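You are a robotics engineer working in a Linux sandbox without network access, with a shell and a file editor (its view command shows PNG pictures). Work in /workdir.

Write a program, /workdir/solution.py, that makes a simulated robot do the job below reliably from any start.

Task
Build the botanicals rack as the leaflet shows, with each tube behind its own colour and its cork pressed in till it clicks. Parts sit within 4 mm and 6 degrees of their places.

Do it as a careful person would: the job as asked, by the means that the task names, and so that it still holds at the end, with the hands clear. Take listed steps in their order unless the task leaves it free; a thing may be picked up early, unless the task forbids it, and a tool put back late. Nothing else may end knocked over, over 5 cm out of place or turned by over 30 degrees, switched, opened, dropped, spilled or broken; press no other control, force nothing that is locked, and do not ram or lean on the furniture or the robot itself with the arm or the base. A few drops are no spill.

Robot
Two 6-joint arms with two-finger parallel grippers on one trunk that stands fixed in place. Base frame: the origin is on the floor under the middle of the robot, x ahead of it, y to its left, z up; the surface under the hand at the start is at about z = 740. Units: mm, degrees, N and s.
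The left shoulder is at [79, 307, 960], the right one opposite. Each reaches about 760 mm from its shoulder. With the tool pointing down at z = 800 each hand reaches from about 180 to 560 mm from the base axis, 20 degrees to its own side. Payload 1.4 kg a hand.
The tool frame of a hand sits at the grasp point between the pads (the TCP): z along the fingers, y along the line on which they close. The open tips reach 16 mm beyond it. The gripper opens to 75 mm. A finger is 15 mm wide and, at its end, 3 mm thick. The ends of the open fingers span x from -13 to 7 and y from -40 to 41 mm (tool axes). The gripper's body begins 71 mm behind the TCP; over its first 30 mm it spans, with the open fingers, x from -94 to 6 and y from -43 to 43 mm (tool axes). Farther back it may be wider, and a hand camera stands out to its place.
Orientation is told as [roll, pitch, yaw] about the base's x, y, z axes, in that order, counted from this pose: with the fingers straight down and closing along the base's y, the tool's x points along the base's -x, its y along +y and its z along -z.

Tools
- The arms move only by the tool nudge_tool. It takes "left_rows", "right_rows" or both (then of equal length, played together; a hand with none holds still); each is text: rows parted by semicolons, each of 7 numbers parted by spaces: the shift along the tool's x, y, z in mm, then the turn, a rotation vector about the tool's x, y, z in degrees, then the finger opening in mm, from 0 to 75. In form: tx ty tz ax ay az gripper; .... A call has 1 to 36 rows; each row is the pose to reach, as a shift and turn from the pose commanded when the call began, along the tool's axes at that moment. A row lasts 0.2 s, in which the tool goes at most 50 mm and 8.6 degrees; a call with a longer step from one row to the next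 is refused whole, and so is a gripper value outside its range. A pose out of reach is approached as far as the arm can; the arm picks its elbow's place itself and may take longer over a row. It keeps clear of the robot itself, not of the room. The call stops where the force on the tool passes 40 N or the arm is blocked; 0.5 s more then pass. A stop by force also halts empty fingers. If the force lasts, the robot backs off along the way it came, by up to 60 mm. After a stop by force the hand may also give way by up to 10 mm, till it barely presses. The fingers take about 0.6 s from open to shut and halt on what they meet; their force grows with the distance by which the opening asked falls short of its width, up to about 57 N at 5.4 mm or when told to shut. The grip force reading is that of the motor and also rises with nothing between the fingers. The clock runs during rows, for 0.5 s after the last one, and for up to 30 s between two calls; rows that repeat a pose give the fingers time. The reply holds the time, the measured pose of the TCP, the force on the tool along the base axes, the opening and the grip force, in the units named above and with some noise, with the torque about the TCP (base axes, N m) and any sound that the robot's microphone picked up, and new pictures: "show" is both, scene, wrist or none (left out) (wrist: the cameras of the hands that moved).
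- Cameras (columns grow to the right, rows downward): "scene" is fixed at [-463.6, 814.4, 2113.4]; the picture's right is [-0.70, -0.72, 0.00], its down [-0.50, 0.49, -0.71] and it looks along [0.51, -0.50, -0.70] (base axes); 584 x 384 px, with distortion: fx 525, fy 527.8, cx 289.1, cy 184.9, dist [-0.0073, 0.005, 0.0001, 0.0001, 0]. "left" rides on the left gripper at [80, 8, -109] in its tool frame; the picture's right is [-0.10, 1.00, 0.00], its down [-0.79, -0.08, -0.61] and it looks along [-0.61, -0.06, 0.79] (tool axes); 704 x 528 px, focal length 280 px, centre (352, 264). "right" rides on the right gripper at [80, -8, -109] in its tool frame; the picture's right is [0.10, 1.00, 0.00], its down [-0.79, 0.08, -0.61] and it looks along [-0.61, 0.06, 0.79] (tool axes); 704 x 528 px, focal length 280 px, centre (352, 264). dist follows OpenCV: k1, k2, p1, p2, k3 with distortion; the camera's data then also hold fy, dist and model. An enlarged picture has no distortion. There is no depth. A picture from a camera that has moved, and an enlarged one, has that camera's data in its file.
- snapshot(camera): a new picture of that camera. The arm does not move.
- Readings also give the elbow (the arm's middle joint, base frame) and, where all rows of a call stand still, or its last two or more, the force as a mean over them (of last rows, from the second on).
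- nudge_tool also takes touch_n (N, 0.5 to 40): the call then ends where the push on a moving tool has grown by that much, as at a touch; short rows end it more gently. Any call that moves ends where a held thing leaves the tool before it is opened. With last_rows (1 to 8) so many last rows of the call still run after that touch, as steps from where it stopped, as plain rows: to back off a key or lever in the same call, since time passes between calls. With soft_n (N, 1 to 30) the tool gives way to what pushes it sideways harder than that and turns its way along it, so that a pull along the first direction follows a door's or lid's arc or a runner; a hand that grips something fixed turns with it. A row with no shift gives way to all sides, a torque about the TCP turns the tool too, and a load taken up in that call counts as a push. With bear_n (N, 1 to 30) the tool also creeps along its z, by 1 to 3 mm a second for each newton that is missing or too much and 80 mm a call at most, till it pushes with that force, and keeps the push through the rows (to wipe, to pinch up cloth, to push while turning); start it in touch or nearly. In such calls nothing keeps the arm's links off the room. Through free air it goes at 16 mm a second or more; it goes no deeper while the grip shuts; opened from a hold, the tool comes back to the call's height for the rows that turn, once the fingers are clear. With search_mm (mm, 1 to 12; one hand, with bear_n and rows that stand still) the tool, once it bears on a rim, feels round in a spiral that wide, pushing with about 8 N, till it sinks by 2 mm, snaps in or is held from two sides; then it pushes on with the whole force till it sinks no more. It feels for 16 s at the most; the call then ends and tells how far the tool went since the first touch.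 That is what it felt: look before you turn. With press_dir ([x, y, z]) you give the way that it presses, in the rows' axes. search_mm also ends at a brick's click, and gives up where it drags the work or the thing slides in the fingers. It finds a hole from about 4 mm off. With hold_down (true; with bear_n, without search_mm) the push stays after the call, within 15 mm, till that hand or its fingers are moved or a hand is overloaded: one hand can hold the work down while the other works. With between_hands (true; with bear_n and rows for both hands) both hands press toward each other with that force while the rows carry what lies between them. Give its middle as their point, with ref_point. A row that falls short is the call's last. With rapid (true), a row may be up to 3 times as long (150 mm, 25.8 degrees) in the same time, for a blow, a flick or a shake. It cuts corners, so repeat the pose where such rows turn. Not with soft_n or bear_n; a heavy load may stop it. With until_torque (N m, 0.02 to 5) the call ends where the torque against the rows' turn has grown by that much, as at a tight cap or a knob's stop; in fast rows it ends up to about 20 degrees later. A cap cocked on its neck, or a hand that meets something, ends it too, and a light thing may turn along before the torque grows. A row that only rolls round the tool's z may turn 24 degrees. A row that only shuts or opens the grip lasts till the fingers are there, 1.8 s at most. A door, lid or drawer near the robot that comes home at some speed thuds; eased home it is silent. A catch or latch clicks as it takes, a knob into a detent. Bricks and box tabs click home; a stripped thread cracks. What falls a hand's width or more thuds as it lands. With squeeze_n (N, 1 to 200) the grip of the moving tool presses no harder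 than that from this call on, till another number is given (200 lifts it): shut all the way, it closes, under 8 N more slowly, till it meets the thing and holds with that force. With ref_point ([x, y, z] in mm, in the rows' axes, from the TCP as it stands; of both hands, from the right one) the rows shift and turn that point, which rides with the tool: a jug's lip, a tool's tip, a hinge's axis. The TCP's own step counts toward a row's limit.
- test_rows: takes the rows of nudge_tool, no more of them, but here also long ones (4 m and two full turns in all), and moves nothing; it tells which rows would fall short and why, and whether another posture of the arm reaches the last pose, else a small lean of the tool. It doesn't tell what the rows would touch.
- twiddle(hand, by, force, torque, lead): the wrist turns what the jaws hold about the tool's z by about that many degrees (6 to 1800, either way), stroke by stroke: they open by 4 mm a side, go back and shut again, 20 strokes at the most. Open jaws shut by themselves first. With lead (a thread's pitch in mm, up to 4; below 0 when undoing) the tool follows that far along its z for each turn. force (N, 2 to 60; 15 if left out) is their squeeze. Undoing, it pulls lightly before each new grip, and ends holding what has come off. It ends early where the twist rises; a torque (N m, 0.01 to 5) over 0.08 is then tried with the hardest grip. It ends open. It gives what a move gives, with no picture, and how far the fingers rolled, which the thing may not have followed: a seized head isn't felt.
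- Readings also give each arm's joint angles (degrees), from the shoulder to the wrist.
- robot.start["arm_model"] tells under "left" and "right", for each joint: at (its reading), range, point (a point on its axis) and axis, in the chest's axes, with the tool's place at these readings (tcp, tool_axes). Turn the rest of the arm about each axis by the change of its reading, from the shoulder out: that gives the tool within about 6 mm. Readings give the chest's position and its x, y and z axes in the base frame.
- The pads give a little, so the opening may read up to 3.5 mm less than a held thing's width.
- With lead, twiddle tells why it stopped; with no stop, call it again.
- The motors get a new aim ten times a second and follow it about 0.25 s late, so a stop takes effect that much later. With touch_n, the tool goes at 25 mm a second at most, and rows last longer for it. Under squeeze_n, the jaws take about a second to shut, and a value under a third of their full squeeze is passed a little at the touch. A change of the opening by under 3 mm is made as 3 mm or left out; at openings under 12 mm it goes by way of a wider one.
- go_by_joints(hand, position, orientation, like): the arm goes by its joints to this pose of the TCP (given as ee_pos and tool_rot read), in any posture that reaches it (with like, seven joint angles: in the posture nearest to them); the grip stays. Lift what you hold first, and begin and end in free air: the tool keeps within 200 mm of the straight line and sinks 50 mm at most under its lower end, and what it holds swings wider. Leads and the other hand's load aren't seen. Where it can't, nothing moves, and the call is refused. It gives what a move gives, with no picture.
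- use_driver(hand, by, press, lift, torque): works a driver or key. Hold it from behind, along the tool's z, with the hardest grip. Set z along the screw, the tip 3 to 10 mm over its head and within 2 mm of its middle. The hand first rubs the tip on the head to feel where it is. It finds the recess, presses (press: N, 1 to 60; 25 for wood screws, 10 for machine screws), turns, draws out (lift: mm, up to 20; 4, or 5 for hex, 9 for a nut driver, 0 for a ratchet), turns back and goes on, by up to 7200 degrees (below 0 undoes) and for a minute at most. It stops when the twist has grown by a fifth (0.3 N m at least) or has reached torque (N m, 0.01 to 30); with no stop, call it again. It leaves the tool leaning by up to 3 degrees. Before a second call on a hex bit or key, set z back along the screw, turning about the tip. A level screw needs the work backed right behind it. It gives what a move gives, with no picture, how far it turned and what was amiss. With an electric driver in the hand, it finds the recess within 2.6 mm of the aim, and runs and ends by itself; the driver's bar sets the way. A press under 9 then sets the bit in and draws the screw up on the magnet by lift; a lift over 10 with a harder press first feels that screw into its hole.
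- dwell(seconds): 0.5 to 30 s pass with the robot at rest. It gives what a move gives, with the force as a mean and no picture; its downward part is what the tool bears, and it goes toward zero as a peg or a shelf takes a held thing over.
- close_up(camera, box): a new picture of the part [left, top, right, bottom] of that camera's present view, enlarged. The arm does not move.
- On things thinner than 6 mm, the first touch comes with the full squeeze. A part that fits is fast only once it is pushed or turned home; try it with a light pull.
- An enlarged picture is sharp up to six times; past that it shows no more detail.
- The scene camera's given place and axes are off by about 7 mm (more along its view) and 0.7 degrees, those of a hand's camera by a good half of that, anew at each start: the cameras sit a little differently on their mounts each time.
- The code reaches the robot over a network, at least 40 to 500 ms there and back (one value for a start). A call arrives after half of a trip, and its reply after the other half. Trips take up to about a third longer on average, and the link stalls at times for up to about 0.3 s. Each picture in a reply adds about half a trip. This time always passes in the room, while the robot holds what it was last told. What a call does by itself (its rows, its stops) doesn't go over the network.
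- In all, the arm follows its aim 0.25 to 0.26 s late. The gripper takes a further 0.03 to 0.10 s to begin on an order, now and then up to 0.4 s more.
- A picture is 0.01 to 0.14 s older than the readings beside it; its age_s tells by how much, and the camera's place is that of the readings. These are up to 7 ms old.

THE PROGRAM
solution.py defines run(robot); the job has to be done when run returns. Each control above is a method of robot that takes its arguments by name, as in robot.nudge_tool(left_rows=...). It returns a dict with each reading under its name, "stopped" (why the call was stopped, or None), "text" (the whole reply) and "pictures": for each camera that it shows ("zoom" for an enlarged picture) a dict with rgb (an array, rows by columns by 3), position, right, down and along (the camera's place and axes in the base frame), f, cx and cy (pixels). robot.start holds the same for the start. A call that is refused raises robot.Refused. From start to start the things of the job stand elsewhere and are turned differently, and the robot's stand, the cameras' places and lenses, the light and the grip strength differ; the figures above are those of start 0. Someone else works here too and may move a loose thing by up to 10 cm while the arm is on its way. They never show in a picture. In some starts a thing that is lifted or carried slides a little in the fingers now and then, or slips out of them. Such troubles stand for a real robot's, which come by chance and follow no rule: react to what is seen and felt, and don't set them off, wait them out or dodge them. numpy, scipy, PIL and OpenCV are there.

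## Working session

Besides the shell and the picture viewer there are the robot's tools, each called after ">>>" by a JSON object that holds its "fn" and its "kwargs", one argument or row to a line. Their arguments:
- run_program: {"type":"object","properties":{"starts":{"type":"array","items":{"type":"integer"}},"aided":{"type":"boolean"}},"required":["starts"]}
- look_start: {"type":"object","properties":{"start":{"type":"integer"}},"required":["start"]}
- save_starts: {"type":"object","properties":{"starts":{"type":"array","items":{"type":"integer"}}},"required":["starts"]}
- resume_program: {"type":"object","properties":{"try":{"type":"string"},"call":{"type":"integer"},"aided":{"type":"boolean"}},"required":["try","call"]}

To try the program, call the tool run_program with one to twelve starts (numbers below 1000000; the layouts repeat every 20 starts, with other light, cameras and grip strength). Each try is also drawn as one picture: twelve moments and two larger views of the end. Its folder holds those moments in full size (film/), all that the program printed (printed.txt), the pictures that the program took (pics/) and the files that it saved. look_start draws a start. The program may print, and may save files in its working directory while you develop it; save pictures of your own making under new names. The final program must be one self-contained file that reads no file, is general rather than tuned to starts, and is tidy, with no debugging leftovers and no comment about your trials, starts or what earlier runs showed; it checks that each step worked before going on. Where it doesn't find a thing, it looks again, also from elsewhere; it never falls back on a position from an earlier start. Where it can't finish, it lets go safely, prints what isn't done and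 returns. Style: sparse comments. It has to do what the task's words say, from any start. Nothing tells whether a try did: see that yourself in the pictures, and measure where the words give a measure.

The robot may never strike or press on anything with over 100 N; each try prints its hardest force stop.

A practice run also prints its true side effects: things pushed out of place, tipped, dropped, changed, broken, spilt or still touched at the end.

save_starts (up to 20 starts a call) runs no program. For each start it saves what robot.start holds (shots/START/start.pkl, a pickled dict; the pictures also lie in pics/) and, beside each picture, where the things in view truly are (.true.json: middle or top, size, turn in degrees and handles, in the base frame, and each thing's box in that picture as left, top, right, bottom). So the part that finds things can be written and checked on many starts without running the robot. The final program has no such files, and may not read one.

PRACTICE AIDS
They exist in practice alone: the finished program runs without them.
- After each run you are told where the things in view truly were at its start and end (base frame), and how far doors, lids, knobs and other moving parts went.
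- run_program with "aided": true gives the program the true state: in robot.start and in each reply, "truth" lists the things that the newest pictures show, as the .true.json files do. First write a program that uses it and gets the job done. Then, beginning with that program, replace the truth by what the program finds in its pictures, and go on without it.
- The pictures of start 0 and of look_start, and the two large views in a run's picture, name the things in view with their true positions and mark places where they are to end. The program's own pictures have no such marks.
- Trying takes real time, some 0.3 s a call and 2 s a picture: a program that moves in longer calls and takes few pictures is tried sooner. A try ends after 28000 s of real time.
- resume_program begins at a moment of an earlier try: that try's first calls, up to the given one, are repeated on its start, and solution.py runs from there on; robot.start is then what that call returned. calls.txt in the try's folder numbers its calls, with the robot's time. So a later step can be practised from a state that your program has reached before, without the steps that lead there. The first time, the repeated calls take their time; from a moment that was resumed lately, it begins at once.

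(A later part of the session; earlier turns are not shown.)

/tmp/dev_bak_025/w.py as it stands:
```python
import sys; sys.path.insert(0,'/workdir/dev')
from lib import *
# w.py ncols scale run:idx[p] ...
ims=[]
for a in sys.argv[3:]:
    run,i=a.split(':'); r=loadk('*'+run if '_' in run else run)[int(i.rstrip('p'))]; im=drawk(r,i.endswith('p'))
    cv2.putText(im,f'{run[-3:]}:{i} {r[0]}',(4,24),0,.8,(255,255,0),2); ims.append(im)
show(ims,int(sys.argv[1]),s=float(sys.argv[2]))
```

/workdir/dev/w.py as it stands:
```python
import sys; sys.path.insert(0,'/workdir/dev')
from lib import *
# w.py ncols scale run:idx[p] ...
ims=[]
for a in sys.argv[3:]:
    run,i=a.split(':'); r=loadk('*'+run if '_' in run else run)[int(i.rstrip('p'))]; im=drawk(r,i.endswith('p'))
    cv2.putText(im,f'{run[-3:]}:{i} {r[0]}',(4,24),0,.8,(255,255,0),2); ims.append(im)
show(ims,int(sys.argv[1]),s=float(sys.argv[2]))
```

```bash
cd /workdir; grep -n '@.*blocked' runs/026_start111/log.txt | head -3 | tr '\n' ' '; sed -n '1496,1660p' runs/026_start115/log.txt | grep -v '^ #\|settle\|SLIP\|GRIPPED\|refind\|travel\|held\|TRUE cork' | sed 's/-0\.0\b/0/g; s/\b0\.0\b/0/g; s/^ *//; s/^creep/c/; s/^feel/F/' | cut -c1-52 | tail -n +7 | tr '\n' '|' | cut -c1-2000; k=$(sed -n '1496,1660p' runs/026_start115/log.txt | grep '@' | tail -2 | tr -d ' @a-z' | tr '\n' ' '); echo; echo $k; set -- $k; python3 dev/w.py 2 0.7 026_start111:4 026_start111:5 026_start115:$1 026_start115:$2
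```

```text
164:  @5 blocked 345:  @9 blocked 677:  @19 blocked rack 0.42 242 [-0.4 -0.2 -0.1 0.7 -0.9 2.7]|rack 0.39 385 [-0.5 -0.2 0 0.6 -1.0 2.8]|mounted yellow 0.27 137 [0.2 0.1 0 0 0 0]|at 36 [-0.3 0 0 -1.8 -1.0 50.3]|rack 0.43 250 [-0.4 -0.3 -0.1 -0.6 -1.1 3.6]|rack 0.37 353 [-0.7 0 0 -0.5 -1.2 3.9]|mounted yellow 0.19 130 [0.5 -0.2 0 -0.1 -0.3 -0.1]|at 20 [-1.0 -0.1 -0.1 -0.8 0 30.6]|rack 0.43 251 [-0.2 -0.1 -0.1 -0.1 -1.2 3.6]|rack 0.36 347 [-0.1 -0.1 -0.1 -0.3 -1.2 3.7]|mounted yellow 0.27 127 [0.4 0 0 -0.1 -0.1 -0.2]|at 9 [0 0 -0.1 0.2 0.2 22.0]|c [0.2 0.2 20.0] [0.6 0.2 2.5] -0.60 [0 0 -0.1]|c [0.2 0.5 18.9] [0.6 -0.2 0.5] -0.13 [0.1 0.1 -0.1]|c [0.3 -0.3 15.4] [0.6 0.1 1.1] -0.24 [0 0.1 -0.1]|c [0.3 -0.1 13.3] [0.2 0.1 0.1] 0.04 [0 0.1 -0.1]|c [0.5 0.1 10.8] [0.1 0 -0.4] 0.14 [0.1 0.1 -0.1]|c [0.2 -0.1 7.7] [-0.2 0.1 -0.3] 0.13 [0.1 0.1 -0.1]|c [0.4 0 5.2] [-0.1 0 -0.7] 0.23 [0.2 0.1 -0.1]|c [0.5 0.2 3.4] [-0.2 -0.1 -1.9] 0.53 [0.3 0.1 -0.1]|c [0.6 0.5 2.1] [-0.2 -0.5 -3.6] 0.95 [0.4 0.1 -0.2]|TRUE lemon peel tube [493.0 -45.0 813.0] -51.00 [750|c [0 2.9 0.6] [0.6 -2.9 -5.2] 0.95 [1.0 0 -0.1]|TRUE coriander tube [464.0 34.0 813.0] -54.00 [749.0|TRUE pink pepper tube [479.0 -6.0 813.0] -50.00 [749|c [-0.1 4.8 0.7] [-0.2 -5.0 -8.6] 1.43 [1.7 0.1 0]|TRUE holed rail [483.0 -29.0 837.0] 111.00 [826.0, 8|c [0 5.5 0.4] [0 -4.2 -11.2] 2.27 [1.8 0 -0.1]|TRUE juniper tube [449.0 73.0 813.0] -53.00 [749.0, |TRUE cardamom tube [509.0 -84.0 813.0] -64.00 [749.0|press 6 [1.0 0.2 5.4] 1.89 False|press 8 [0.7 0.3 8.9] 2.77 False|press 10 [0.5 -1.2 10.9] 3.82 False|press 12 [1.0 -0.1 12.6] 4.51 False|press 14 [0.4 0.2 13.4] 5.67 False|press 16 [0.6 -0.2 15.5] 6.69 False|press 18 [0 0.7 16.4] 7.68 False|press 20 [0.3 0.7 19.5] 9.97 False|press 22 [0.4 0 21.1] 11.19 False|press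 24 [0.8 -1.3 23.4] 11.98 False|TRUE rack side [540.0 -151.0 802.0] -68.00 [751.0, 8|TRUE holed rail [482.0 -25.0 837.0] 111.00 [826.0, 8|press 26 [-1.2 1.4 25.1] 17.84 False|TRUE rack side [436.0 110.0 801.0] -68.00 [751.0, 85|TRUE holed rail [481.0 -23.0 837.0]

70 71
```

View /tmp/m.png

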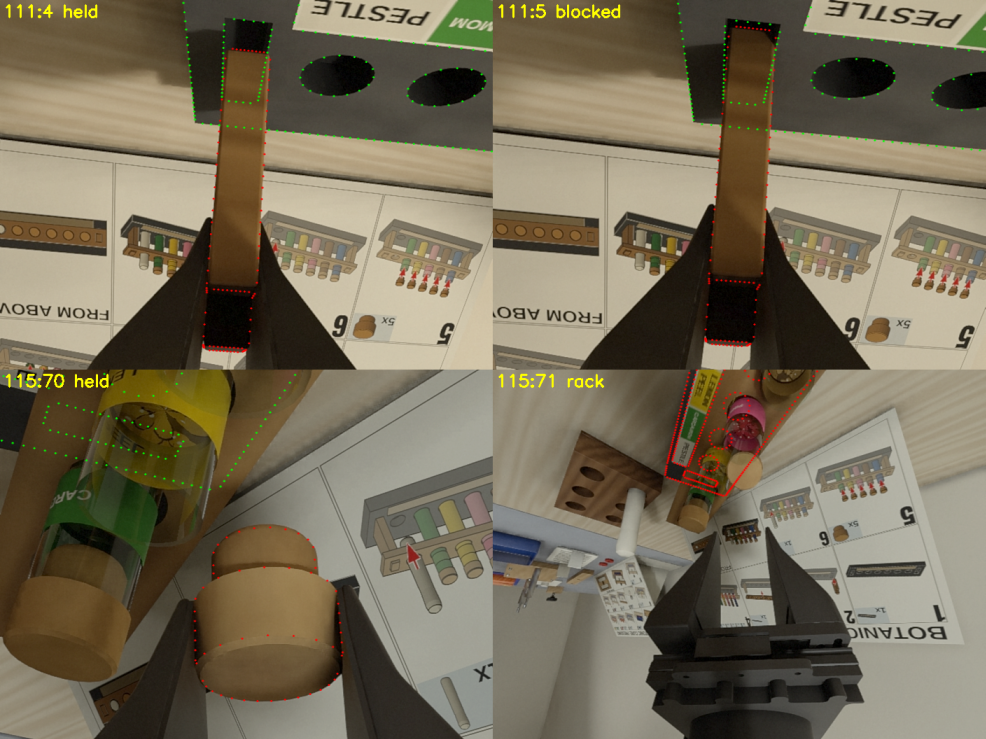

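```bash
cd /workdir; wc -l dev/p*.py; cat dev/p7_job.py
```

```text
  176 dev/p1_geom.py
  382 dev/p2_see.py
  147 dev/p3_things.py
  242 dev/p4_robot.py
  161 dev/p5_scene.py
  165 dev/p6_plan.py
  645 dev/p7_job.py
 1918 total


# ------------------------------------------------------------- the job

SURVEYS = (((265, 330, 1000, 0, 4), (410, 330, 1000, 5, 8), (420, 170, 985, -25, 12),
            (400, -10, 960, -15, 25), (350, 60, 975, -55, 5), (270, 90, 990, 0, 3)),
           ((325, 480, 985, 25, 5), (440, 400, 980, -30, 12), (450, 260, 975, 30, 15),
            (380, 90, 965, 20, 15), (330, 0, 965, -40, 10), (265, 220, 975, -30, 0)))
STOCK = ((LEAFLET, 1), (RAIL, 1), (BLOCK, 1), (SIDE, 2), (CORK, 5))
IN_HAND = spread([0.6, 1.2, 0.6], [1.5, 0.7, 3])
NEARLY = spread([0.5, 0.5, 2], [2.5, 2.5, 2])
ON_SIDES = spread([0.3, 0.3, 0.3], [0.8, 0.8, 0.5])
IN_HOLE = spread([1, 1, 1], [1, 1, 0.7])
ON_RIM = spread([2.5, 2.5, 2], [1.5, 1.5, 1])
CORNER_FIRST = shift(y=3) @ frame(exp_rot([6 * DEG, 0, 0]))
ALONG_SLOT = [(0, -10), (0, 4), (1.5, 2), (-1.5, 2), (3, 2), (-3, 2)]
ZIGZAG = [(0, 0), (0, -6), (0, 6), (1.5, 5), (1.5, -5), (-1.5, -5), (-1.5, 5), (-3, 4), (-3, -4), (3, -4), (3, 4)]
BESIDE = step_grid([0], [0], [0], np.arange(-4.5, 5, 1.5), np.arange(-4.5, 5, 1.5), [0])


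def slips(roll, pitch, across, down):
    """Ways in which a part may have moved between the pads, and how unlikely each is."""
    ranges = roll, pitch, [0], across, [0], down
    sizes = np.array(list(itertools.product(*ranges))) / [1, 1.5, 1, 1.5, 1, 4]
    return step_grid(*ranges), np.log1p(sizes ** 2) @ [1, 2.5, 0, 2.5, 0, 1]


SLIDES = [slips([0], [0], np.arange(-6, 6.1, 1), np.arange(*span)) for span in ((-5, 4), (4, 11), (11, 19))]
SWINGS = slips(np.arange(-1.2, 1.3, 0.3), np.arange(-12, 12.1, 0.3), [0], [0])
TIPPINGS = slips([0], np.arange(-12, 12.1, 1.5), np.arange(-6, 6.1, 1.5), np.arange(-4.5, 19, 1.5))


def fit_held(views, kind, hold):
    """A held part's pose in the tool's axes; hold is the tool's pose in the part's when it was taken."""
    views = [copy.copy(view) for view in views]
    for view in views:
        view.cam = view.mount
    pinch = tool_pose((0, 0, GRIPS[kind].tip + 4), GRIPS[kind].heading)
    prior = adjoint(inv(pinch)).T @ IN_HAND @ adjoint(inv(pinch))
    ways = [[(kind.edges, TIPPINGS, 1.5)]]
    if kind in (TUBE, RAIL):
        ways = [[(band_edges if kind is TUBE else rail_edges, slides, 1), (kind.edges, SWINGS, 0.7)]
                for slides in SLIDES]
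    fits = []
    for stages in ways:
        T = inv(hold)
        for edges, (steps, doubt), grain in stages:
            T = snap(views, T, edges, pinch @ steps @ inv(pinch), (), grain, doubt * len(views))
        fits.append(fit_pose(views, T, kind.edges, prior, (3, 2, 2, 2)))
    return max(fits, key=lambda fit: fit.good - 0.04 * fits.index(fit))


class Job:
    def __init__(self, robot):
        self.link = Link(robot)
        self.calibration = Calibration(robot.start)
        self.arms = [Arm(self.link, self.calibration, hand) for hand in HANDS]
        self.things = [Thing(PLATFORM, frame(None, robot.start["chest position"]))]
        self.base = self.ground = None
        self.surveys = self.tries = 0
        self.failed, self.unpressed, self.silent = [], [], []

    def all(self, kind):
        return [thing for thing in self.things if thing.kind is kind]

    def named(self, name):
        return next(thing for thing in self.things if thing.name == name)

    def held(self, arm):
        return next((thing for thing in self.things if thing.holder is arm), None)

    def forget(self, thing):
        self.things.remove(thing)
        for other in [other for other in self.things if other.holder is thing]:
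            self.forget(other)

    def open_places(self):
        return [place for place in PLACES if all(thing.place is not place for thing in self.things)]

    def next_places(self):
        """The open places of the leaflet's first unfinished step."""
        places = self.open_places()
        return [place for place in places if place.stage == places[0].stage]

    def goal_of(self, place):
        return self.named(place.holder).pose() @ place.seat

    # ---- getting about

    def check_grip(self, arm):
        thing = self.held(arm)
        if thing and not -5 < arm.width() - GRIPS[thing.kind].width < 2:
            raise Trouble(f"the {thing.name} has slipped")

    def travel(self, arm, goal):
        held = self.held(arm)
        cloud = hand_cloud(round(max(arm.width(), arm.opening)), SIGN[arm.hand])
        if held:
            cloud = np.vstack([cloud, apply(held.local, cloud_of(held.kind))])
        way = route(arm, goal, cloud, solids_of(self.things, held))
        if way is None:
            raise Trouble("no clear way for the hand")
        say('travel', arm.hand, *[T[:3, 3].round() for T in way])  #D
        for corner in way:
            for _ in range(3):
                stopped = arm.move(corner, pace=35)["stopped"]
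                if stopped:
                    raise Trouble(f"the {arm.hand} arm was stopped on its way: {stopped}")
                self.check_grip(arm)
                if norm(arm.pose()[:3, 3] - corner[:3, 3]) < 6:
                    break
            else:
                raise Trouble(f"the {arm.hand} arm falls short")

    def park(self, arm):
        T = tool_pose((280, SIGN[arm.hand] * 430, 1010), SIGN[arm.hand] * 25, 12)
        if self.held(arm):
            T = tool_pose((340, SIGN[arm.hand] * 430, 1000), SIGN[arm.hand] * 25, max(arm.tilt(), 5))
        if norm(arm.pose()[:3, 3] - T[:3, 3]) > 40:
            self.travel(arm, T)

    def use(self, arm):
        for other in self.arms:
            if other is not arm:
                self.park(other)

    # ---- looking

    def sweep(self, arm):
        self.use(arm)
        self.park(arm)
        sign, views = SIGN[arm.hand], []
        arm.opening = 75.0
        for x, y, z, yaw, tilt in SURVEYS[self.surveys % 2]:
            arm.move(tool_pose((x, sign * y, z), sign * yaw, tilt), pace=45)
            views.append(arm.look())
        return views

    def calibrate(self):
        """Learns the cameras' mounts and the arms' errors from the base; gives the views, or none if it fails."""
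        self.calibration.reset()
        views, first = [], True
        for arm in self.arms:
            taken, agreed = self.sweep(arm), []
            arm.mount = fit_mount(taken, arm.nominal)
            for view in taken[::-1]:
                fit = search_base(arm.place_view(view))
                if fit.good > 0.6 and fit.count > 100:
                    if first:
                        self.calibration.set_base(fit.T)
                    first = False
                    agreed.append(self.calibration.learn(view, fit, True))
                    say('  learn', arm.hand, agreed[-1], fit.good, fit.count)  #D
            if sum(agreed) < 2 or not all(agreed[:2]):
                return []
            views += [(arm, view) for view in taken]
        self.base = Thing(BASE, standing(*self.calibration.x[42:]))
        self.things.append(self.base)
        return [arm.place_view(view) for arm, view in views]

    def survey(self):
        """Looks over the table with the free hands and brings the picture of it up to date."""
        if self.base is None:
            views = self.calibrate()
        else:
            views = [view for arm in self.arms if not self.held(arm) for view in self.sweep(arm)]
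        self.surveys += 1
        if not views:
            raise Trouble("the base was not seen well enough")
        self.locate_base(views)
        self.locate(views)
        feet = np.vstack([apply(thing.pose(), thing.kind.corners)[:, :2] for thing in self.things[1:]
                          if thing.holder is None]).astype(np.float32)
        self.ground = cv2.convexHull(feet if self.ground is None else np.vstack([feet, self.ground[:, 0]]))

    def locate_base(self, views):
        fit, worth = refind(views, self.things, self.base)
        if worth < 0.45:
            fit = max((search_base(view) for view in views), key=lambda fit: (fit.good > 0.45) * fit.good * fit.count)
            if fit.good < 0.45:
                raise Trouble("the base was not found")
        T, solids = upright(fit.T, TABLE), solids_of(self.things, self.base)
        fit = fit_pose(best_views(views, BASE, T, solids, 4), T, base_edges, spread(0.5, 6), (7, 5, 3, 3), solids)
        say('  base', fit.good, fit.count, dstep(inv(self.base.pose()) @ fit.T))  #D
        self.base.put(upright(fit.T, TABLE))

    def locate(self, views):
        """Checks the loose parts against the views and searches for those that are missing."""
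        for thing in [thing for thing in self.things if thing.holder is None]:
            if thing.kind not in (PLATFORM, BASE, LEAFLET):
                fit, worth = refind(views, self.things, thing)
                if worth > thing.kind.least + 0.1:
                    thing.put(upright(fit.T, TABLE))
                else:
                    self.forget(thing)
        for kind, count in STOCK:
            if len(self.all(kind)) < count:
                self.things += find(views, kind, count - len(self.all(kind)), self.things)
        for block in self.all(BLOCK):
            self.things += find_tubes(views, block, self.things)
        for place in self.next_places():
            if sum(thing.name == place.name for thing in self.things) < sum(p.name == place.name for p in PLACES):
                self.find_seated(views, place)

    def find_seated(self, views, place):
        """A part that is missing may have dropped into its place."""
        seat = self.goal_of(place)
        fit, worth = rate(views, place.kind, seat, solids_of(self.things))
        say('  there?', place.name, place.holder, worth, dstep(inv(seat) @ fit.T))  #D
        if worth > 0.6 and norm((fit.T - seat)[:3, 3]) < 6:
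            self.things.append(Thing(place.kind, seat, place.name, self.named(place.holder)))
            self.things[-1].place = place
            if place.kind is CORK:
                self.unpressed.append(self.things[-1])

    def see_rack(self, views, prior=spread(0.7, 5)):
        """Fits the base, with the rail once that is on it."""
        parts = [self.base] + [rail for rail in self.all(RAIL) if rail.place]
        edges, solids, T = joined(parts).edges, solids_of(self.things, *parts), self.base.pose()
        fit = fit_pose(views, T, edges, prior, (8, 5, 3, 2, 2), solids)
        if fit.good < 0.72 and fit.count > 100:
            again = fit_pose(views, refind(views[:1], self.things, self.base)[0].T, edges, prior, (5, 3, 2, 2), solids)
            if again.good > fit.good + 0.1 and again.count > 100:
                fit = again
        say('  rack', fit.good, fit.count, dstep(inv(T) @ fit.T))  #D
        if fit.count > 100 and (fit.good < 0.35 or norm((fit.T - T)[:3, 3]) > 20):
            keep('rack', views[0], 'base', fit.T)  #D
            raise Trouble("the rack is not where it was")
        if fit.good > 0.5 and fit.count > 40:
            self.base.put(fit.T)

    def see_mounted(self, views, thing, prior):
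        fit = fit_pose(views, thing.pose(), thing.kind.edges, prior, (6, 4, 3, 2, 2),
                       solids_of(self.things, thing), self.goal_of(thing.place))
        say('  mounted', thing.name, fit.good, fit.count, dstep(inv(self.goal_of(thing.place)) @ fit.T))  #D
        thing.put(fit.T, thing.holder)

    def check_seated(self, views, thing):
        """Raises Trouble if a part that was let go is gone, leans or rests on a rim."""
        seat, solids, edges = self.goal_of(thing.place), solids_of(self.things, thing), thing.kind.edges
        starts = [seat] + [snap(views, seat @ shift(z=z), edges, BESIDE, solids, 1.5) for z in [0] + thing.place.entries]
        fits = [fit_pose(views, T, edges, ON_RIM, (4, 3, 2, 2), solids) for T in starts]
        fit = max(fits, key=lambda fit: fit.good + 0.2 * (fit in fits[:2]))
        say('SEATED', thing.name, *[f.good for f in fits], fit.count, dstep(inv(seat) @ fit.T))  #D
        keep('seated', views[-1], thing.kind.name, fit.T, self.base.pose())  #D
        if fit.good < 0.33 and fit.count > 30:
            self.forget(thing)
            raise Trouble(f"the {thing.name} is not in its place")
        if fit not in fits[:2] or lean_of(inv(seat) @ fit.T) > 5:
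            thing.place = None
            thing.put(fit.T, thing.holder)
            raise Trouble(f"the {thing.name} is not down in its place")

    def see_standing(self, arm, thing):
        """Finds a part again from above; a tube also has to show its own colour."""
        view = arm.look()
        part = thing.holder if thing.holder in self.all(BLOCK) else thing
        fit, worth = refind([view], self.things, part)
        keep('stand', view, part.kind.name, fit.T)  #D
        say('  stand', part.name, fit.good, fit.count, dstep(inv(part.pose()) @ fit.T))  #D
        if worth < part.kind.least or norm((fit.T - part.pose())[:3, 3]) > 20:
            if thing.holder and part is thing:
                self.forget(thing)
            raise Trouble(f"the {part.name} is not where it was")
        part.put(fit.T, part.holder)
        if thing.name in LABELS:
            scores = colour_scores([view], thing.pose(), solids_of(self.things, thing))
            say('  colour', scores)  #D
            if scores[LABELS.index(thing.name)] < scores.max() - 0.3:
                self.forget(part)
                raise Trouble(f"that is not the {thing.name} one")

    def see_closely(self, arm, thing):
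        """Refines a standing part's pose from between the fingers, if it shows well enough."""
        views = [arm.look(), arm.look_closely(apply(thing.pose(), thing.kind.corners))]
        fit = fit_pose(views, thing.pose(), thing.kind.edges, NEARLY, (4, 3, 2, 2), solids_of(self.things, thing),
                       upright(thing.pose()))
        keep('close', views[1], thing.kind.name, fit.T)  #D
        say('  close', thing.name, fit.good, fit.count, dstep(inv(thing.pose()) @ fit.T))  #D
        if fit.good > 0.45:
            thing.put(fit.T, thing.holder)

    def see_held(self, arm, thing, view):
        """Finds a part in the hand; earlier views count as long as it has not slid since."""
        fit = fit_held([view], thing.kind, arm.hold)
        if norm((inv(fit.T) - inv(thing.local))[:3, 3]) > 3:
            arm.views = []
        arm.views = arm.views[-2:] + [view]
        if len(arm.views) > 1:
            fit = fit_held(arm.views, thing.kind, arm.hold)
        say('  held', fit.good, fit.count, len(arm.views), dstep(arm.hold @ fit.T))  #D
        keep('held', view, thing.kind.name, arm.pose() @ fit.T, self.base.pose(), arm.hold)  #D
        thing.local = fit.T

    # ---- handling

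    def pick(self, arm, thing, tilt):
        grip, kind = GRIPS[thing.kind], thing.kind
        hold, opening = grip.hold(tilt), grip.width + grip.slack
        stance = best_stance(arm, kind, thing.pose(), hold, opening, solids_of(self.things, thing), 60)[1]
< truncated lines 310-348 >
..., dstep(inv(upright(thing.pose())) @ thing.pose())[:2], thing.pose()[:3, 3] - T[:3, 3])  #D
        thing.put(T, holder)
        arm.nudge((thing.kind.height - grip.tip + 35) * UP, 10)

    def touch_down(self, arm, most):
        """Lowers the hand till it bears on something."""
        for _ in range(int(most / 2.5) + 6):
            if arm.nudge(-2.5 * UP, rest=1)["stopped"] or arm.bears():
                return
        raise Trouble("nothing is under the hand")

    def put_down(self, arm, thing, stance):
        self.use(arm)
        self.travel(arm, shift(z=35) @ stance @ inv(thing.local))
        self.see_held(arm, thing, arm.look_closely(apply(thing.pose(), thing.kind.corners)))
        arm.settle(shift(z=10) @ stance @ inv(thing.local), 2, 0.6)
        self.touch_down(arm, 25)
        self.let_go(arm, thing, None, upright(thing.pose(), TABLE), GRIPS[thing.kind].slack)
        self.see_standing(arm, thing)

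    def stance_for(self, arm, thing, T, rise, slack=RELEASE):
        return best_stance(arm, thing.kind, T, inv(thing.local), GRIPS[thing.kind].width + slack,
                           solids_of(self.things, thing), rise)

    def set_aside(self, arm, thing):
        """Stands a held part on the nearest good spot of the table."""
        spots = sorted(free_spots(thing.kind, self.ground, solids_of(self.things, thing)),
                       key=lambda T: norm(T[:2, 3] - thing.pose()[:2, 3]))
        for least, spot in itertools.product((15, 5), spots):
            worth, stance = self.stance_for(arm, thing, spot, 60, GRIPS[thing.kind].slack)
            if worth > least:
                return self.put_down(arm, thing, stance)
        raise Trouble(f"no room to put the {thing.name} down")

    def line_up(self, arm, thing, holder, seat, depth):
        """Brings a held part to just over its opening; gives the pose that it is to reach."""
        rails = [rail for rail in self.all(RAIL) if rail.place and holder is self.base]

        def goal():
            T = holder.pose() @ seat
            for rail in rails:
                x, y, z = apply(inv(T) @ rail.pose(), [seat[0, 3], 0, 12])
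                T = T @ frame(exp_rot([-y / z, x / z, 0]))
            return T

        def over(height):
            return goal() @ shift(z=depth + height) @ inv(thing.local)

        if thing.kind is RAIL:
            across = goal()[:3, 1] * np.sign(goal()[0, 1])
            self.travel(arm, shift(*(-60 * across)) @ over(25))
            self.see_rack([arm.look()])
        self.travel(arm, over(36))
        for height, then in ((36, 20), (20, 9), (9, None)):
            views = [arm.look()]
            if thing.kind is RAIL:
                self.see_rack(views, spread(0.2, 1))
            else:
                self.see_rack(views)
                mouth = apply(goal(), box_corners((-20, 20), (-25, 25), [depth]))
                views.append(arm.look_closely(np.vstack([mouth, apply(thing.pose(), thing.kind.corners)])))
                self.see_rack(views)
            for rail in rails:
                self.see_mounted(views, rail, ON_SIDES)
            if holder is not self.base:
                self.see_mounted(views, holder, IN_HOLE)
            self.see_held(arm, thing, views[-1])
            say('  at', height, dstep(inv(goal()) @ thing.pose()))  #D
            if then:
                arm.settle(over(then), 2, 0.6, 2)
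                self.check_grip(arm)
        return goal()

    def feel(self, arm, thing, goal, foot, aims, pivot):
        """Slides the foot of a part that rests on a rim to each aim in turn; True once it sinks.

        The part swings about a point that lies by pivot above the foot."""
        def at():
            return apply(inv(goal) @ thing.pose(), foot) - foot

        start, turn = at(), (inv(goal) @ thing.pose())[:3, :3]
        for aim in aims:
            force = np.zeros(2)
            for _ in range(int(norm(aim - at()[:2]) / 1.5) + 4):
                way = aim - at()[:2]
                if norm(way) < 0.6:
                    break
                to = at() + np.r_[min(norm(way), 1.5) * unit(way), 0]
                R = exp_rot(cross(to - start, UP) / pivot) @ turn
                T = goal @ frame(R, to + foot - R @ foot) @ inv(thing.local)
                if arm.push(goal[:3, :3] @ np.r_[force, -3], apply(thing.pose(), foot), T)["stopped"]:
                    return False
                say('   feel', np.array(aim, float), force, at())  #D
                if at()[2] < start[2] - 2.4:
                    return True
                force = force + 0.3 * (to - at())[:2]
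                force *= 3.5 / max(norm(force), 3.5)
        return False

    def lower(self, arm, thing, goal, entries, aims):
        """Lets a held part down till it bears in its seat; entries are the heights of the rims on its way."""
        feet = np.array([[-SLOT_X, 0, 0], [SLOT_X, 0, 0]] if thing.kind is RAIL else [[0, 0, 0]])
        aim = np.zeros(2)
        for _ in range(60):
            off = inv(goal) @ thing.pose()
            at, lead, heights = off[:3, 3], goal[:3, :3].T @ arm.lead(), apply(off, feet)[:, 2]
            say('   creep', at, lead, arm.load(), dstep(off)[:3])  #D
            if at[2] < -12:
                break
            if not arm.bears():
                most = 3.5 if at[2] < entries[0] - 2 else 6
                sideways = np.clip(lead[:2] + 0.7 * (aim - at[:2]), -most, most)
                stride = 3.0 if any(-7 < at[2] - level < 11 for level in entries + [0]) else 8.0
                if arm.nudge(goal[:3, :3] @ np.r_[sideways - lead[:2], -stride], rest=1)["stopped"]:
                    break
            elif heights.max() < entries[-1] / 2:
                return
            else:
                keep('blocked', arm.look_closely(apply(thing.pose(), thing.kind.corners)), thing.kind.name, thing.pose(), self.base.pose(), arm.hold)  #D
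                depth = entries[0] - heights.max()
                if depth < -8 or not self.feel(arm, thing, goal, feet[heights.argmax()], aims,
                                               depth - 6 if depth > 40 else np.inf):
                    break
                aim = apply(inv(goal), thing.pose()[:3, 3])[:2]
                say('CAUGHT', thing.name, aim)  #D
                arm.push(-UP, thing.pose()[:3, 3])
        arm.push(np.zeros(3), thing.pose()[:3, 3])
        arm.nudge((entries[0] - at[2] + 15) * UP)
        raise Trouble(f"the {thing.name} does not go in")

    def press(self, arm, point, most):
        """Pushes straight down, harder and harder, till a click is heard."""
        start = arm.pose()[2, 3]
        for force in range(6, most + 1, 2):
            if self.link.clicked or start - arm.pose()[2, 3] > 3 + 0.35 * force:
                break
            stopped = arm.push(-force * UP, point)["stopped"]
            say('   press', force, arm.get('contact_force'), start - arm.pose()[2, 3], self.link.clicked)  #D
            if stopped:
                break

    def press_home(self, cork):
        """Presses a cork that has not clicked with the shut fingertips."""
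        grip, solids = GRIPS[CORK], solids_of(self.things, cork)
        _, arm, tilt = best_carry(self.arms, CORK, cork.pose(), cork.pose(), 60, solids)
        if arm is None:
            raise Trouble("the cork is out of reach")
        stance = best_stance(arm, CORK, cork.pose(), grip.hold(tilt), grip.width + RELEASE, solids, 60)[1]
        tool = inv(cork.pose()) @ stance @ shift(z=CORK.height - grip.tip) @ grip.hold(tilt)
        self.use(arm)
        arm.opening = grip.width + RELEASE
        self.travel(arm, shift(z=35) @ cork.pose() @ tool)
        views = [arm.look(), arm.look_closely(apply(cork.holder.pose(), TUBE.corners))]
        self.see_rack(views)
        self.see_mounted(views, cork.holder, IN_HOLE)
        top = apply(cork.pose(), [0, 0, CORK.height])
        arm.grip(0)
        arm.settle(shift(z=10) @ cork.pose() @ tool)
        self.link.clicked = False
        self.touch_down(arm, 18)
        self.press(arm, top, 36)
        for _ in range(2):
            arm.push(np.zeros(3), top)
        arm.nudge(30 * UP)
        self.unpressed.remove(cork)
        if not self.link.clicked:
            self.silent.append(cork.holder.name)

    def insert(self, arm, thing, place):
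        holder = self.named(place.holder)
        stance = self.stance_for(arm, thing, self.goal_of(place), place.entries[0] + 40)[1]
        self.tries += 1
        if stance is None or self.tries > 2:
            return self.set_aside(arm, thing)
        self.use(arm)
        seat, entries = inv(holder.pose()) @ stance, place.entries
        if thing.kind is SIDE:
            goal = self.line_up(arm, thing, holder, seat @ shift(z=3) @ CORNER_FIRST, entries[0])
            self.lower(arm, thing, goal, [entries[0], entries[0] - 4], ALONG_SLOT)
            goal = holder.pose() @ seat
            arm.push(-UP, thing.pose()[:3, 3], frame(goal[:3, :3], thing.pose()[:3, 3]) @ inv(thing.local))
        else:
            goal = self.line_up(arm, thing, holder, seat, entries[0])
        self.link.clicked = False
        if thing.kind is CORK:
            self.lower(arm, thing, goal @ shift(z=2), [entries[0] - 2], ZIGZAG)
            self.press(arm, thing.pose()[:3, 3], 30)
        else:
            self.lower(arm, thing, goal, entries, ZIGZAG)
            arm.push(-4 * UP, thing.pose()[:3, 3])
        self.let_go(arm, thing, holder, self.goal_of(place), RELEASE)
        thing.place = place
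        if thing.kind is CORK and self.link.clicked:
            return
        if thing.kind is CORK:
            self.unpressed.append(thing)
        views = [arm.look(), arm.look_closely(apply(thing.pose(), thing.kind.corners))]
        self.see_rack(views)
        self.check_seated(views, thing)

    # ---- the order of work

    def relay(self, things, goal, rise):
        """The best (worth, part, arm, tilt, spot) for passing a part on by way of the table."""
        best = (-np.inf,)
        for thing in things:
            kind, solids = thing.kind, solids_of(self.things, thing)
            spots = sorted(free_spots(kind, self.ground, solids),
                           key=lambda T: max(norm(T[:3, 3] - arm.chain.points[0]) for arm in self.arms))
            for spot in spots[:150 if kind.period else 8]:
                onward = best_carry(self.arms, kind, spot, goal, rise, solids)[0]
                if onward > best[0]:
                    worth, arm, tilt = best_carry(self.arms, kind, thing.pose(), spot, 60, solids)
                    if min(worth, onward) > best[0]:
                        best = (min(worth, onward), thing, arm, tilt, spot)
        return best

    def advance(self):
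        """Takes one step toward filling one of the next places."""
        places = self.next_places()
        for arm in self.arms:
            thing = self.held(arm)
            if thing:
                fitting = [place for place in places if place.name == thing.name]
                if not fitting:
                    return self.set_aside(arm, thing)
                return self.insert(arm, thing, max(fitting, key=lambda place: self.stance_for(
                    arm, thing, self.goal_of(place), place.entries[0] + 40)[0]))
        if self.unpressed:
            return self.press_home(self.unpressed[0])
        loose = [thing for thing in self.things if not thing.place and any(thing.name == p.name for p in places)]
        if not loose:
            raise Trouble(f"no {places[0].name} was found")
        source, fallback = np.mean([thing.pose() for thing in loose], 0), None
        for place in sorted(places, key=lambda place: -norm((self.goal_of(place) - source)[:3, 3])):
            goal, rise = self.goal_of(place), place.entries[0] + 40
            things = [thing for thing in loose if thing.name == place.name]
            failed = [way for was, *way in self.failed if was is place]
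            ways = [(*best_carry(self.arms, thing.kind, thing.pose(), goal, rise, solids_of(self.things, thing), failed),
                     thing) for thing in things]
            if not ways:
                continue
            worth, arm, tilt, thing = max(ways, key=lambda way: way[0])
            fallback = fallback or (place, things, worth, arm, tilt, thing)
            if worth > 12:
                break
        else:
            place, things, worth, arm, tilt, thing = fallback
            by_table = self.relay(things, self.goal_of(place), place.entries[0] + 40)
            if by_table[0] > worth + 4:
                _, thing, arm, tilt, spot = by_table
                say('RELAY', thing.name, arm.hand, tilt, by_table[0], worth, spot[:2, 3], yaw_of(spot))  #D
                self.pick(arm, thing, tilt)
                return self.put_down(arm, thing, self.stance_for(arm, thing, spot, 55)[1])
            if arm is None:
                raise Trouble(f"the {place.name} is out of reach")
        say('PLAN', thing.name, arm.hand, tilt, worth)  #D
        self.failed.append((place, arm, tilt))
        self.pick(arm, thing, tilt)
        self.insert(arm, thing, place)

    def recover(self):
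        for arm in self.arms:
            thing = self.held(arm)
            if thing and arm.width() < GRIPS[thing.kind].width - 5:
                self.forget(thing)
        self.survey()

    def build(self):
        """Works through the leaflet; after a trouble it looks over the table again."""
        troubles, unsure, fewest = 0, True, len(PLACES)
        while (self.open_places() or self.unpressed) and troubles < 7:
            ck(self, unsure)  #D
            try:
                if unsure:
                    self.recover()
                    unsure = False
                else:
                    self.advance()
                if len(self.open_places()) < fewest:
                    troubles, fewest = 0, len(self.open_places())
            except Trouble as trouble:
                print("Trouble:", trouble)
                say('TROUBLE', trouble)  #D
                troubles, unsure = troubles + 1, True
            self.unpressed = [cork for cork in self.unpressed if cork.place and cork in self.things]

    def finish(self):
        """Puts down what the hands hold, takes them clear and tells what is left undone."""
        for arm, attempt in itertools.product(self.arms, range(3)):
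            try:
                if self.held(arm):
                    self.set_aside(arm, self.held(arm))
                self.park(arm)
            except Trouble as trouble:
                print("Trouble:", trouble)
                arm.nudge(25 * UP)
        if self.open_places():
            print("Not in place:", ", ".join(place.name for place in self.open_places()))
        for name in self.silent + [cork.holder.name for cork in self.unpressed]:
            print(f"The cork of the {name} tube did not click.")


def run(robot):
    job = Job(robot)
    job.build()
    job.finish()
```

```bash
cd /workdir; sed -n 306,352p dev/p7_job.py; cat dev/p4_robot.py
```

```text
        self.use(arm)
        arm.opening = opening
        if kind is RAIL and arm.room(grasp(100)) > 2:
            self.travel(arm, grasp(100))
            self.see_standing(arm, thing)
        self.travel(arm, grasp(kind.height - grip.tip + 30))
        self.see_standing(arm, thing)
        arm.settle(grasp(kind.height - grip.tip + 12), 2, 1, 3)
        if arm.move(grasp(6), pace=15, touch_n=15)["stopped"]:
            raise Trouble(f"the hand met something over the {thing.name}")
        self.see_closely(arm, thing)
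        if arm.settle(grasp()) > 3.5:
            raise Trouble(f"the hand does not get to the {thing.name}")
        arm.grip(0)
        miss = apply(inv(grasp()), arm.pose()[:3, 3])
        say('grasp miss', miss, arm.width())  #D
        if not -5 < arm.width() - grip.width < 2:
            arm.grip(opening)
            arm.nudge((kind.height - grip.tip + 30) * UP)
            self.forget(thing)
            raise Trouble(f"the fingers missed the {thing.name}")
        arm.hold, arm.views = hold @ shift(miss[0], 0, miss[2]), []
        thing.put(arm.pose() @ inv(arm.hold), arm)
        self.tries = 0
        arm.nudge(40 * UP)
        self.check_grip(arm)

    def let_go(self, arm, thing, holder, T, slack):
        """Relaxes the arm, opens the hand and lifts it clear of the part, which stays at T."""
        grip = GRIPS[thing.kind]
        for _ in range(2):
            arm.push(-0.5 * UP, thing.pose()[:3, 3])
        arm.grip(grip.width + slack)
        say('OPEN', thing.name, dstep(inv(upright(thing.pose())) @ thing.pose())[:2], thing.pose()[:3, 3] - T[:3, 3])  #D
        thing.put(T, holder)
        arm.nudge((thing.kind.height - grip.tip + 35) * UP, 10)

    def touch_down(self, arm, most):
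        """Lowers the hand till it bears on something."""
        for _ in range(int(most / 2.5) + 6):
            if arm.nudge(-2.5 * UP, rest=1)["stopped"] or arm.bears():
                return
        raise Trouble("nothing is under the hand")

    def put_down(self, arm, thing, stance):
        self.use(arm)
        self.travel(arm, shift(z=35) @ stance @ inv(thing.local))


# ------------------------------------------------------------- the arms

class Trouble(Exception):
    """A step did not work."""


class Calibration:
    """Where the arms truly are against their readings, learned from things on the table.

    Per arm: joint offsets, joint gains, a step of the whole arm, a shift of the tool.
    The last three states are the base's x, y and yaw, which tie both arms together."""
    SIGMA = np.r_[0.8, 1.2, 1.2, 2.5, 2.5, 2.5, [0.3] * 6, 0.4, 0.8, 0.2, 7, 7, 7, 2, 2, 3]
    USUAL = np.array([0, 20, 90, 60, 90, 0])
    PIVOT = shift(400, 0, TABLE)
    WOBBLE = np.linalg.inv(spread(0.22, 0.9))

    def __init__(self, start):
        self.chains = {hand: Chain(start, hand) for hand in HANDS}
        self.span = {"left": slice(0, 21), "right": slice(21, 42)}
        self.reset()

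    def reset(self):
        self.x = np.zeros(45)
        self.P = np.diag(np.r_[self.SIGMA, self.SIGMA, 300, 300, 300] ** 2)

    def errors(self, hand, x=None):
        x = (self.x if x is None else x)[self.span[hand]]
        whole = self.PIVOT @ step_frame(np.r_[x[12:15] * DEG, x[15:18]]) @ inv(self.PIVOT)
        return x[:6] - x[6:12] * self.USUAL / 30, 1 + x[6:12] / 30, whole, shift(*x[18:])

    def actual(self, hand, q, x=None):
        """The tool's true pose at these joint readings."""
        offsets, gains, whole, tip = self.errors(hand, x)
        return whole @ self.chains[hand].forward(q * gains + offsets)[0] @ tip

    def angles(self, hand, T):
        """The joint readings at which the tool truly is at T."""
        offsets, gains, whole, tip = self.errors(hand)
        return (self.chains[hand].solve(inv(whole) @ T @ inv(tip)) - offsets) / gains

    def set_base(self, T):
        self.x[42:] = T[0, 3], T[1, 3], yaw_of(T)

    def learn(self, view, fit, is_base=False):
        """Takes in a thing that stands on the table; False if it does not agree."""
        held = inv(view.cam @ inv(view.mount)) @ fit.T
        rows = list(range(6)) if is_base else [0, 1, 5]

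        def miss(x):
            T = self.actual(view.hand, view.q, x) @ held
            level = standing(*x[42:]) if is_base else standing(T[0, 3], T[1, 3], yaw_of(T))
            return frame_step(inv(level) @ T)[rows]

        carry = adjoint(inv(held))
        noise = carry @ self.WOBBLE @ carry.T + 4 * np.linalg.inv(fit.info + spread(30, 100))
        x = self.x
        for _ in range(2):
            error = miss(x)
            H = np.zeros((len(rows), 45))
            for i in np.r_[self.span[view.hand], 42:45]:
                H[:, i] = (miss(x + 0.01 * np.eye(45)[i]) - error) / 0.01
            error = error + H @ (self.x - x)
            weight = np.linalg.inv(H @ self.P @ H.T + noise[np.ix_(rows, rows)])
            gain = self.P @ H.T @ weight
            x = self.x - gain @ error
        if error @ weight @ error > 10 * len(rows):
            return False
        self.x, self.P = x, self.P - gain @ H @ self.P
        self.P = (self.P + self.P.T) / 2
        return True


def camera_pose(picture):
    axes = np.array([picture["right"], picture["down"], picture["along"]], float).T
    return frame(orthonormal(axes), picture["position"])


class Link:
    """The robot's controls and its latest readings."""

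    def __init__(self, robot):
        self.robot, self.reply, self.clicked = robot, robot.start, False

    def call(self, name, **arguments):
        try:
            reply = getattr(self.robot, name)(**arguments)
        except self.robot.Refused as refusal:
            raise Trouble(f"the robot refused {name}: {refusal}")
        if "left_ee_pos" in reply:
            self.reply = reply
        self.clicked |= bool(re.search(r"heard:.*(snap|click)", reply["text"]))
        return reply


class Arm:
    """One arm with its camera. Poses given to it and told by it are true ones."""
    PLAY = 0.11
    DRAG = np.array([0.1, 0.2, 0.12, 0.19, 0.23, 0.17])
    SPRINGS = np.array([80, 80, 80, 10, 10, 10]) * 1000 * DEG

    def __init__(self, link, calibration, hand):
        self.link, self.calibration, self.hand = link, calibration, hand
        self.chain = calibration.chains[hand]
        self.command = self.reading = self.told()
        self.q = self.chain.solve(self.reading)
        self.opening, self.slack, self.hold, self.views = 75.0, 0.0, None, []
        self.mount = self.nominal = inv(self.reading) @ camera_pose(link.reply["pictures"][hand])

    def get(self, name):
        return np.array(self.link.reply[f"{self.hand}_{name}"], float)

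    def told(self):
        R = Rotation.from_euler("xyz", self.get("tool_rot"), degrees=True).as_matrix()
        return frame(R @ DOWNWARD, self.get("ee_pos"))

    def note(self, reading):
        """Takes in a reading. The arm follows its first motor only beyond that joint's play."""
        q = self.chain.solve(reading)
        self.slack = np.clip(self.q[0] - q[0], -self.PLAY, self.PLAY)
        q[0] += self.slack
        self.reading, self.q = reading, q

    def pose(self):
        return self.calibration.actual(self.hand, self.q)

    def width(self):
        return float(self.get("gripper_width"))

    def tilt(self):
        """The tool's tilt at which what it holds is upright."""
        return np.degrees(np.arcsin(-self.hold[2, 0]))

    def room(self, T):
        return self.chain.room(self.calibration.angles(self.hand, T))

    def stretch(self):
        """By how many degrees each joint is commanded beyond where it is."""
        return self.chain.solve(self.command) - self.chain.solve(self.reading)

    def levers(self, point):
        """Each joint's torque for a unit force at the point."""
        _, points, axes = self.chain.forward(self.q)
        return np.cross(axes, point - points)

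    def lead(self):
        """How far the command lies beyond the tool."""
        return self.command[:3, 3] - self.reading[:3, 3]

    def load(self):
        """The force with which the joints' springs bear down."""
        give = self.levers(self.reading[:3, 3]) / self.SPRINGS[:, None]
        return -np.linalg.lstsq(give, self.stretch(), rcond=None)[0][2]

    def bears(self):
        return self.lead()[2] < -5.5 and self.load() > 2.2

    def play(self, commands, **options):
        rows = [frame_step(inv(self.command) @ T) for T in commands]
        text = "; ".join(" ".join(f"{value:.4f}" for value in (*row[3:], *row[:3] / DEG, self.opening))
                         for row in rows)
        reply = self.link.call("nudge_tool", **{f"{self.hand}_rows": text}, **options)
        self.note(self.told())
        self.command = self.reading if reply["stopped"] else commands[-1]
        return reply

    def glide(self, B, pace, rest=2, **options):
        """Moves the command to B on a straight line, smoothly, so that the soft arm does not swing."""
        A = self.command
        step = frame_step(inv(A) @ B)
        length = max(norm(step[3:]) / pace, norm(step[:3]) / DEG / min(6.5, pace / 3))
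        speed = np.convolve(np.ones(max(int(np.ceil(length)), 2)), np.ones(3))
        commands = [between(A, B, t) for t in np.cumsum(speed) / speed.sum()] + [B] * rest
        for first in range(0, len(commands), 36):
            reply = self.play(commands[first:first + 36], **options)
            if reply["stopped"]:
                break
        return reply

    def move(self, T, pace=30.0, **options):
        """Goes to T through free air, allowing for the joints' friction and play."""
        q = self.calibration.angles(self.hand, T)
        way = np.clip((q - self.q) / 0.15, -1, 1)
        q[0] += way[0] * self.PLAY - (1 - abs(way[0])) * self.slack
        reply = self.glide(self.chain.forward(q + way * self.DRAG)[0], pace, **options)
        if not reply["stopped"]:
            sag = self.stretch() - way * self.DRAG
            sag -= 0.75 * np.clip(sag, -0.45, 0.45)
            self.command = self.chain.forward(self.chain.solve(self.command) - sag)[0]
        return reply

    def nudge(self, way, pace=10.0, rest=2):
        return self.glide(shift(*way) @ self.command, pace, rest)

    def push(self, force, point, T=None):
        """Bears with this force at the point, from where it is or from the pose T near by."""
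        q = self.chain.solve(self.reading) + self.levers(point) @ force / self.SPRINGS
        if T is not None:
            q += self.calibration.angles(self.hand, T) - self.q
        q = np.clip(q, self.chain.range[:, 0] + 1, self.chain.range[:, 1] - 1)
        return self.glide(self.chain.forward(q)[0], 8)

    def grip(self, opening):
        self.opening = float(opening)
        return self.play([self.command] * 3)

    def settle(self, T, within=1.0, turned=0.7, tries=6):
        """Goes to T and trims the place until the readings agree; tells how far off it stays."""
        self.move(T, 10)
        for attempt in range(tries + 1):
            miss = T[:3, 3] - self.pose()[:3, 3]
            square = norm(frame_step(inv(self.pose()) @ T)[:3]) < turned * DEG
            say('   settle', miss, norm(frame_step(inv(self.pose()) @ T)[:3]) / DEG)  #D
            if attempt == tries or (square and norm(miss) < within):
                return norm(miss)
            if square:
                self.nudge(0.7 * miss)
            else:
                self.move(T, 10)

    def place_view(self, view):
        view.set_mount(self.mount)
        view.cam = self.calibration.actual(self.hand, view.q) @ self.mount
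        return view

    def view_of(self, picture):
        self.note(camera_pose(picture) @ inv(self.nominal))
        return self.place_view(View(picture, self.hand, self.q, self.reading, self.width()))

    def look(self):
        return self.view_of(self.link.call("snapshot", camera=self.hand)["pictures"][self.hand])

    def look_closely(self, points, border=14):
        """An enlarged picture of the part of the view that holds these points."""
        X = apply(inv(self.pose() @ self.mount), points)
        uv = np.clip(X[:, :2] / np.maximum(X[:, 2:], 20) * 280 + [352, 264], 0, [704, 528])
        half = np.clip(((uv.max(0) - uv.min(0)) / 2 + border) @ np.diag([1, 4 / 3]), 80, 352).max()
        half = np.array([4, 3]) * int(half / 4)
        middle = np.int32(np.clip((uv.max(0) + uv.min(0)) / 2, half, [704, 528] - half))
        box = [int(v) for v in np.r_[middle - half, middle + half]]
        return self.view_of(self.link.call("close_up", camera=self.hand, box=box)["pictures"]["zoom"])
```

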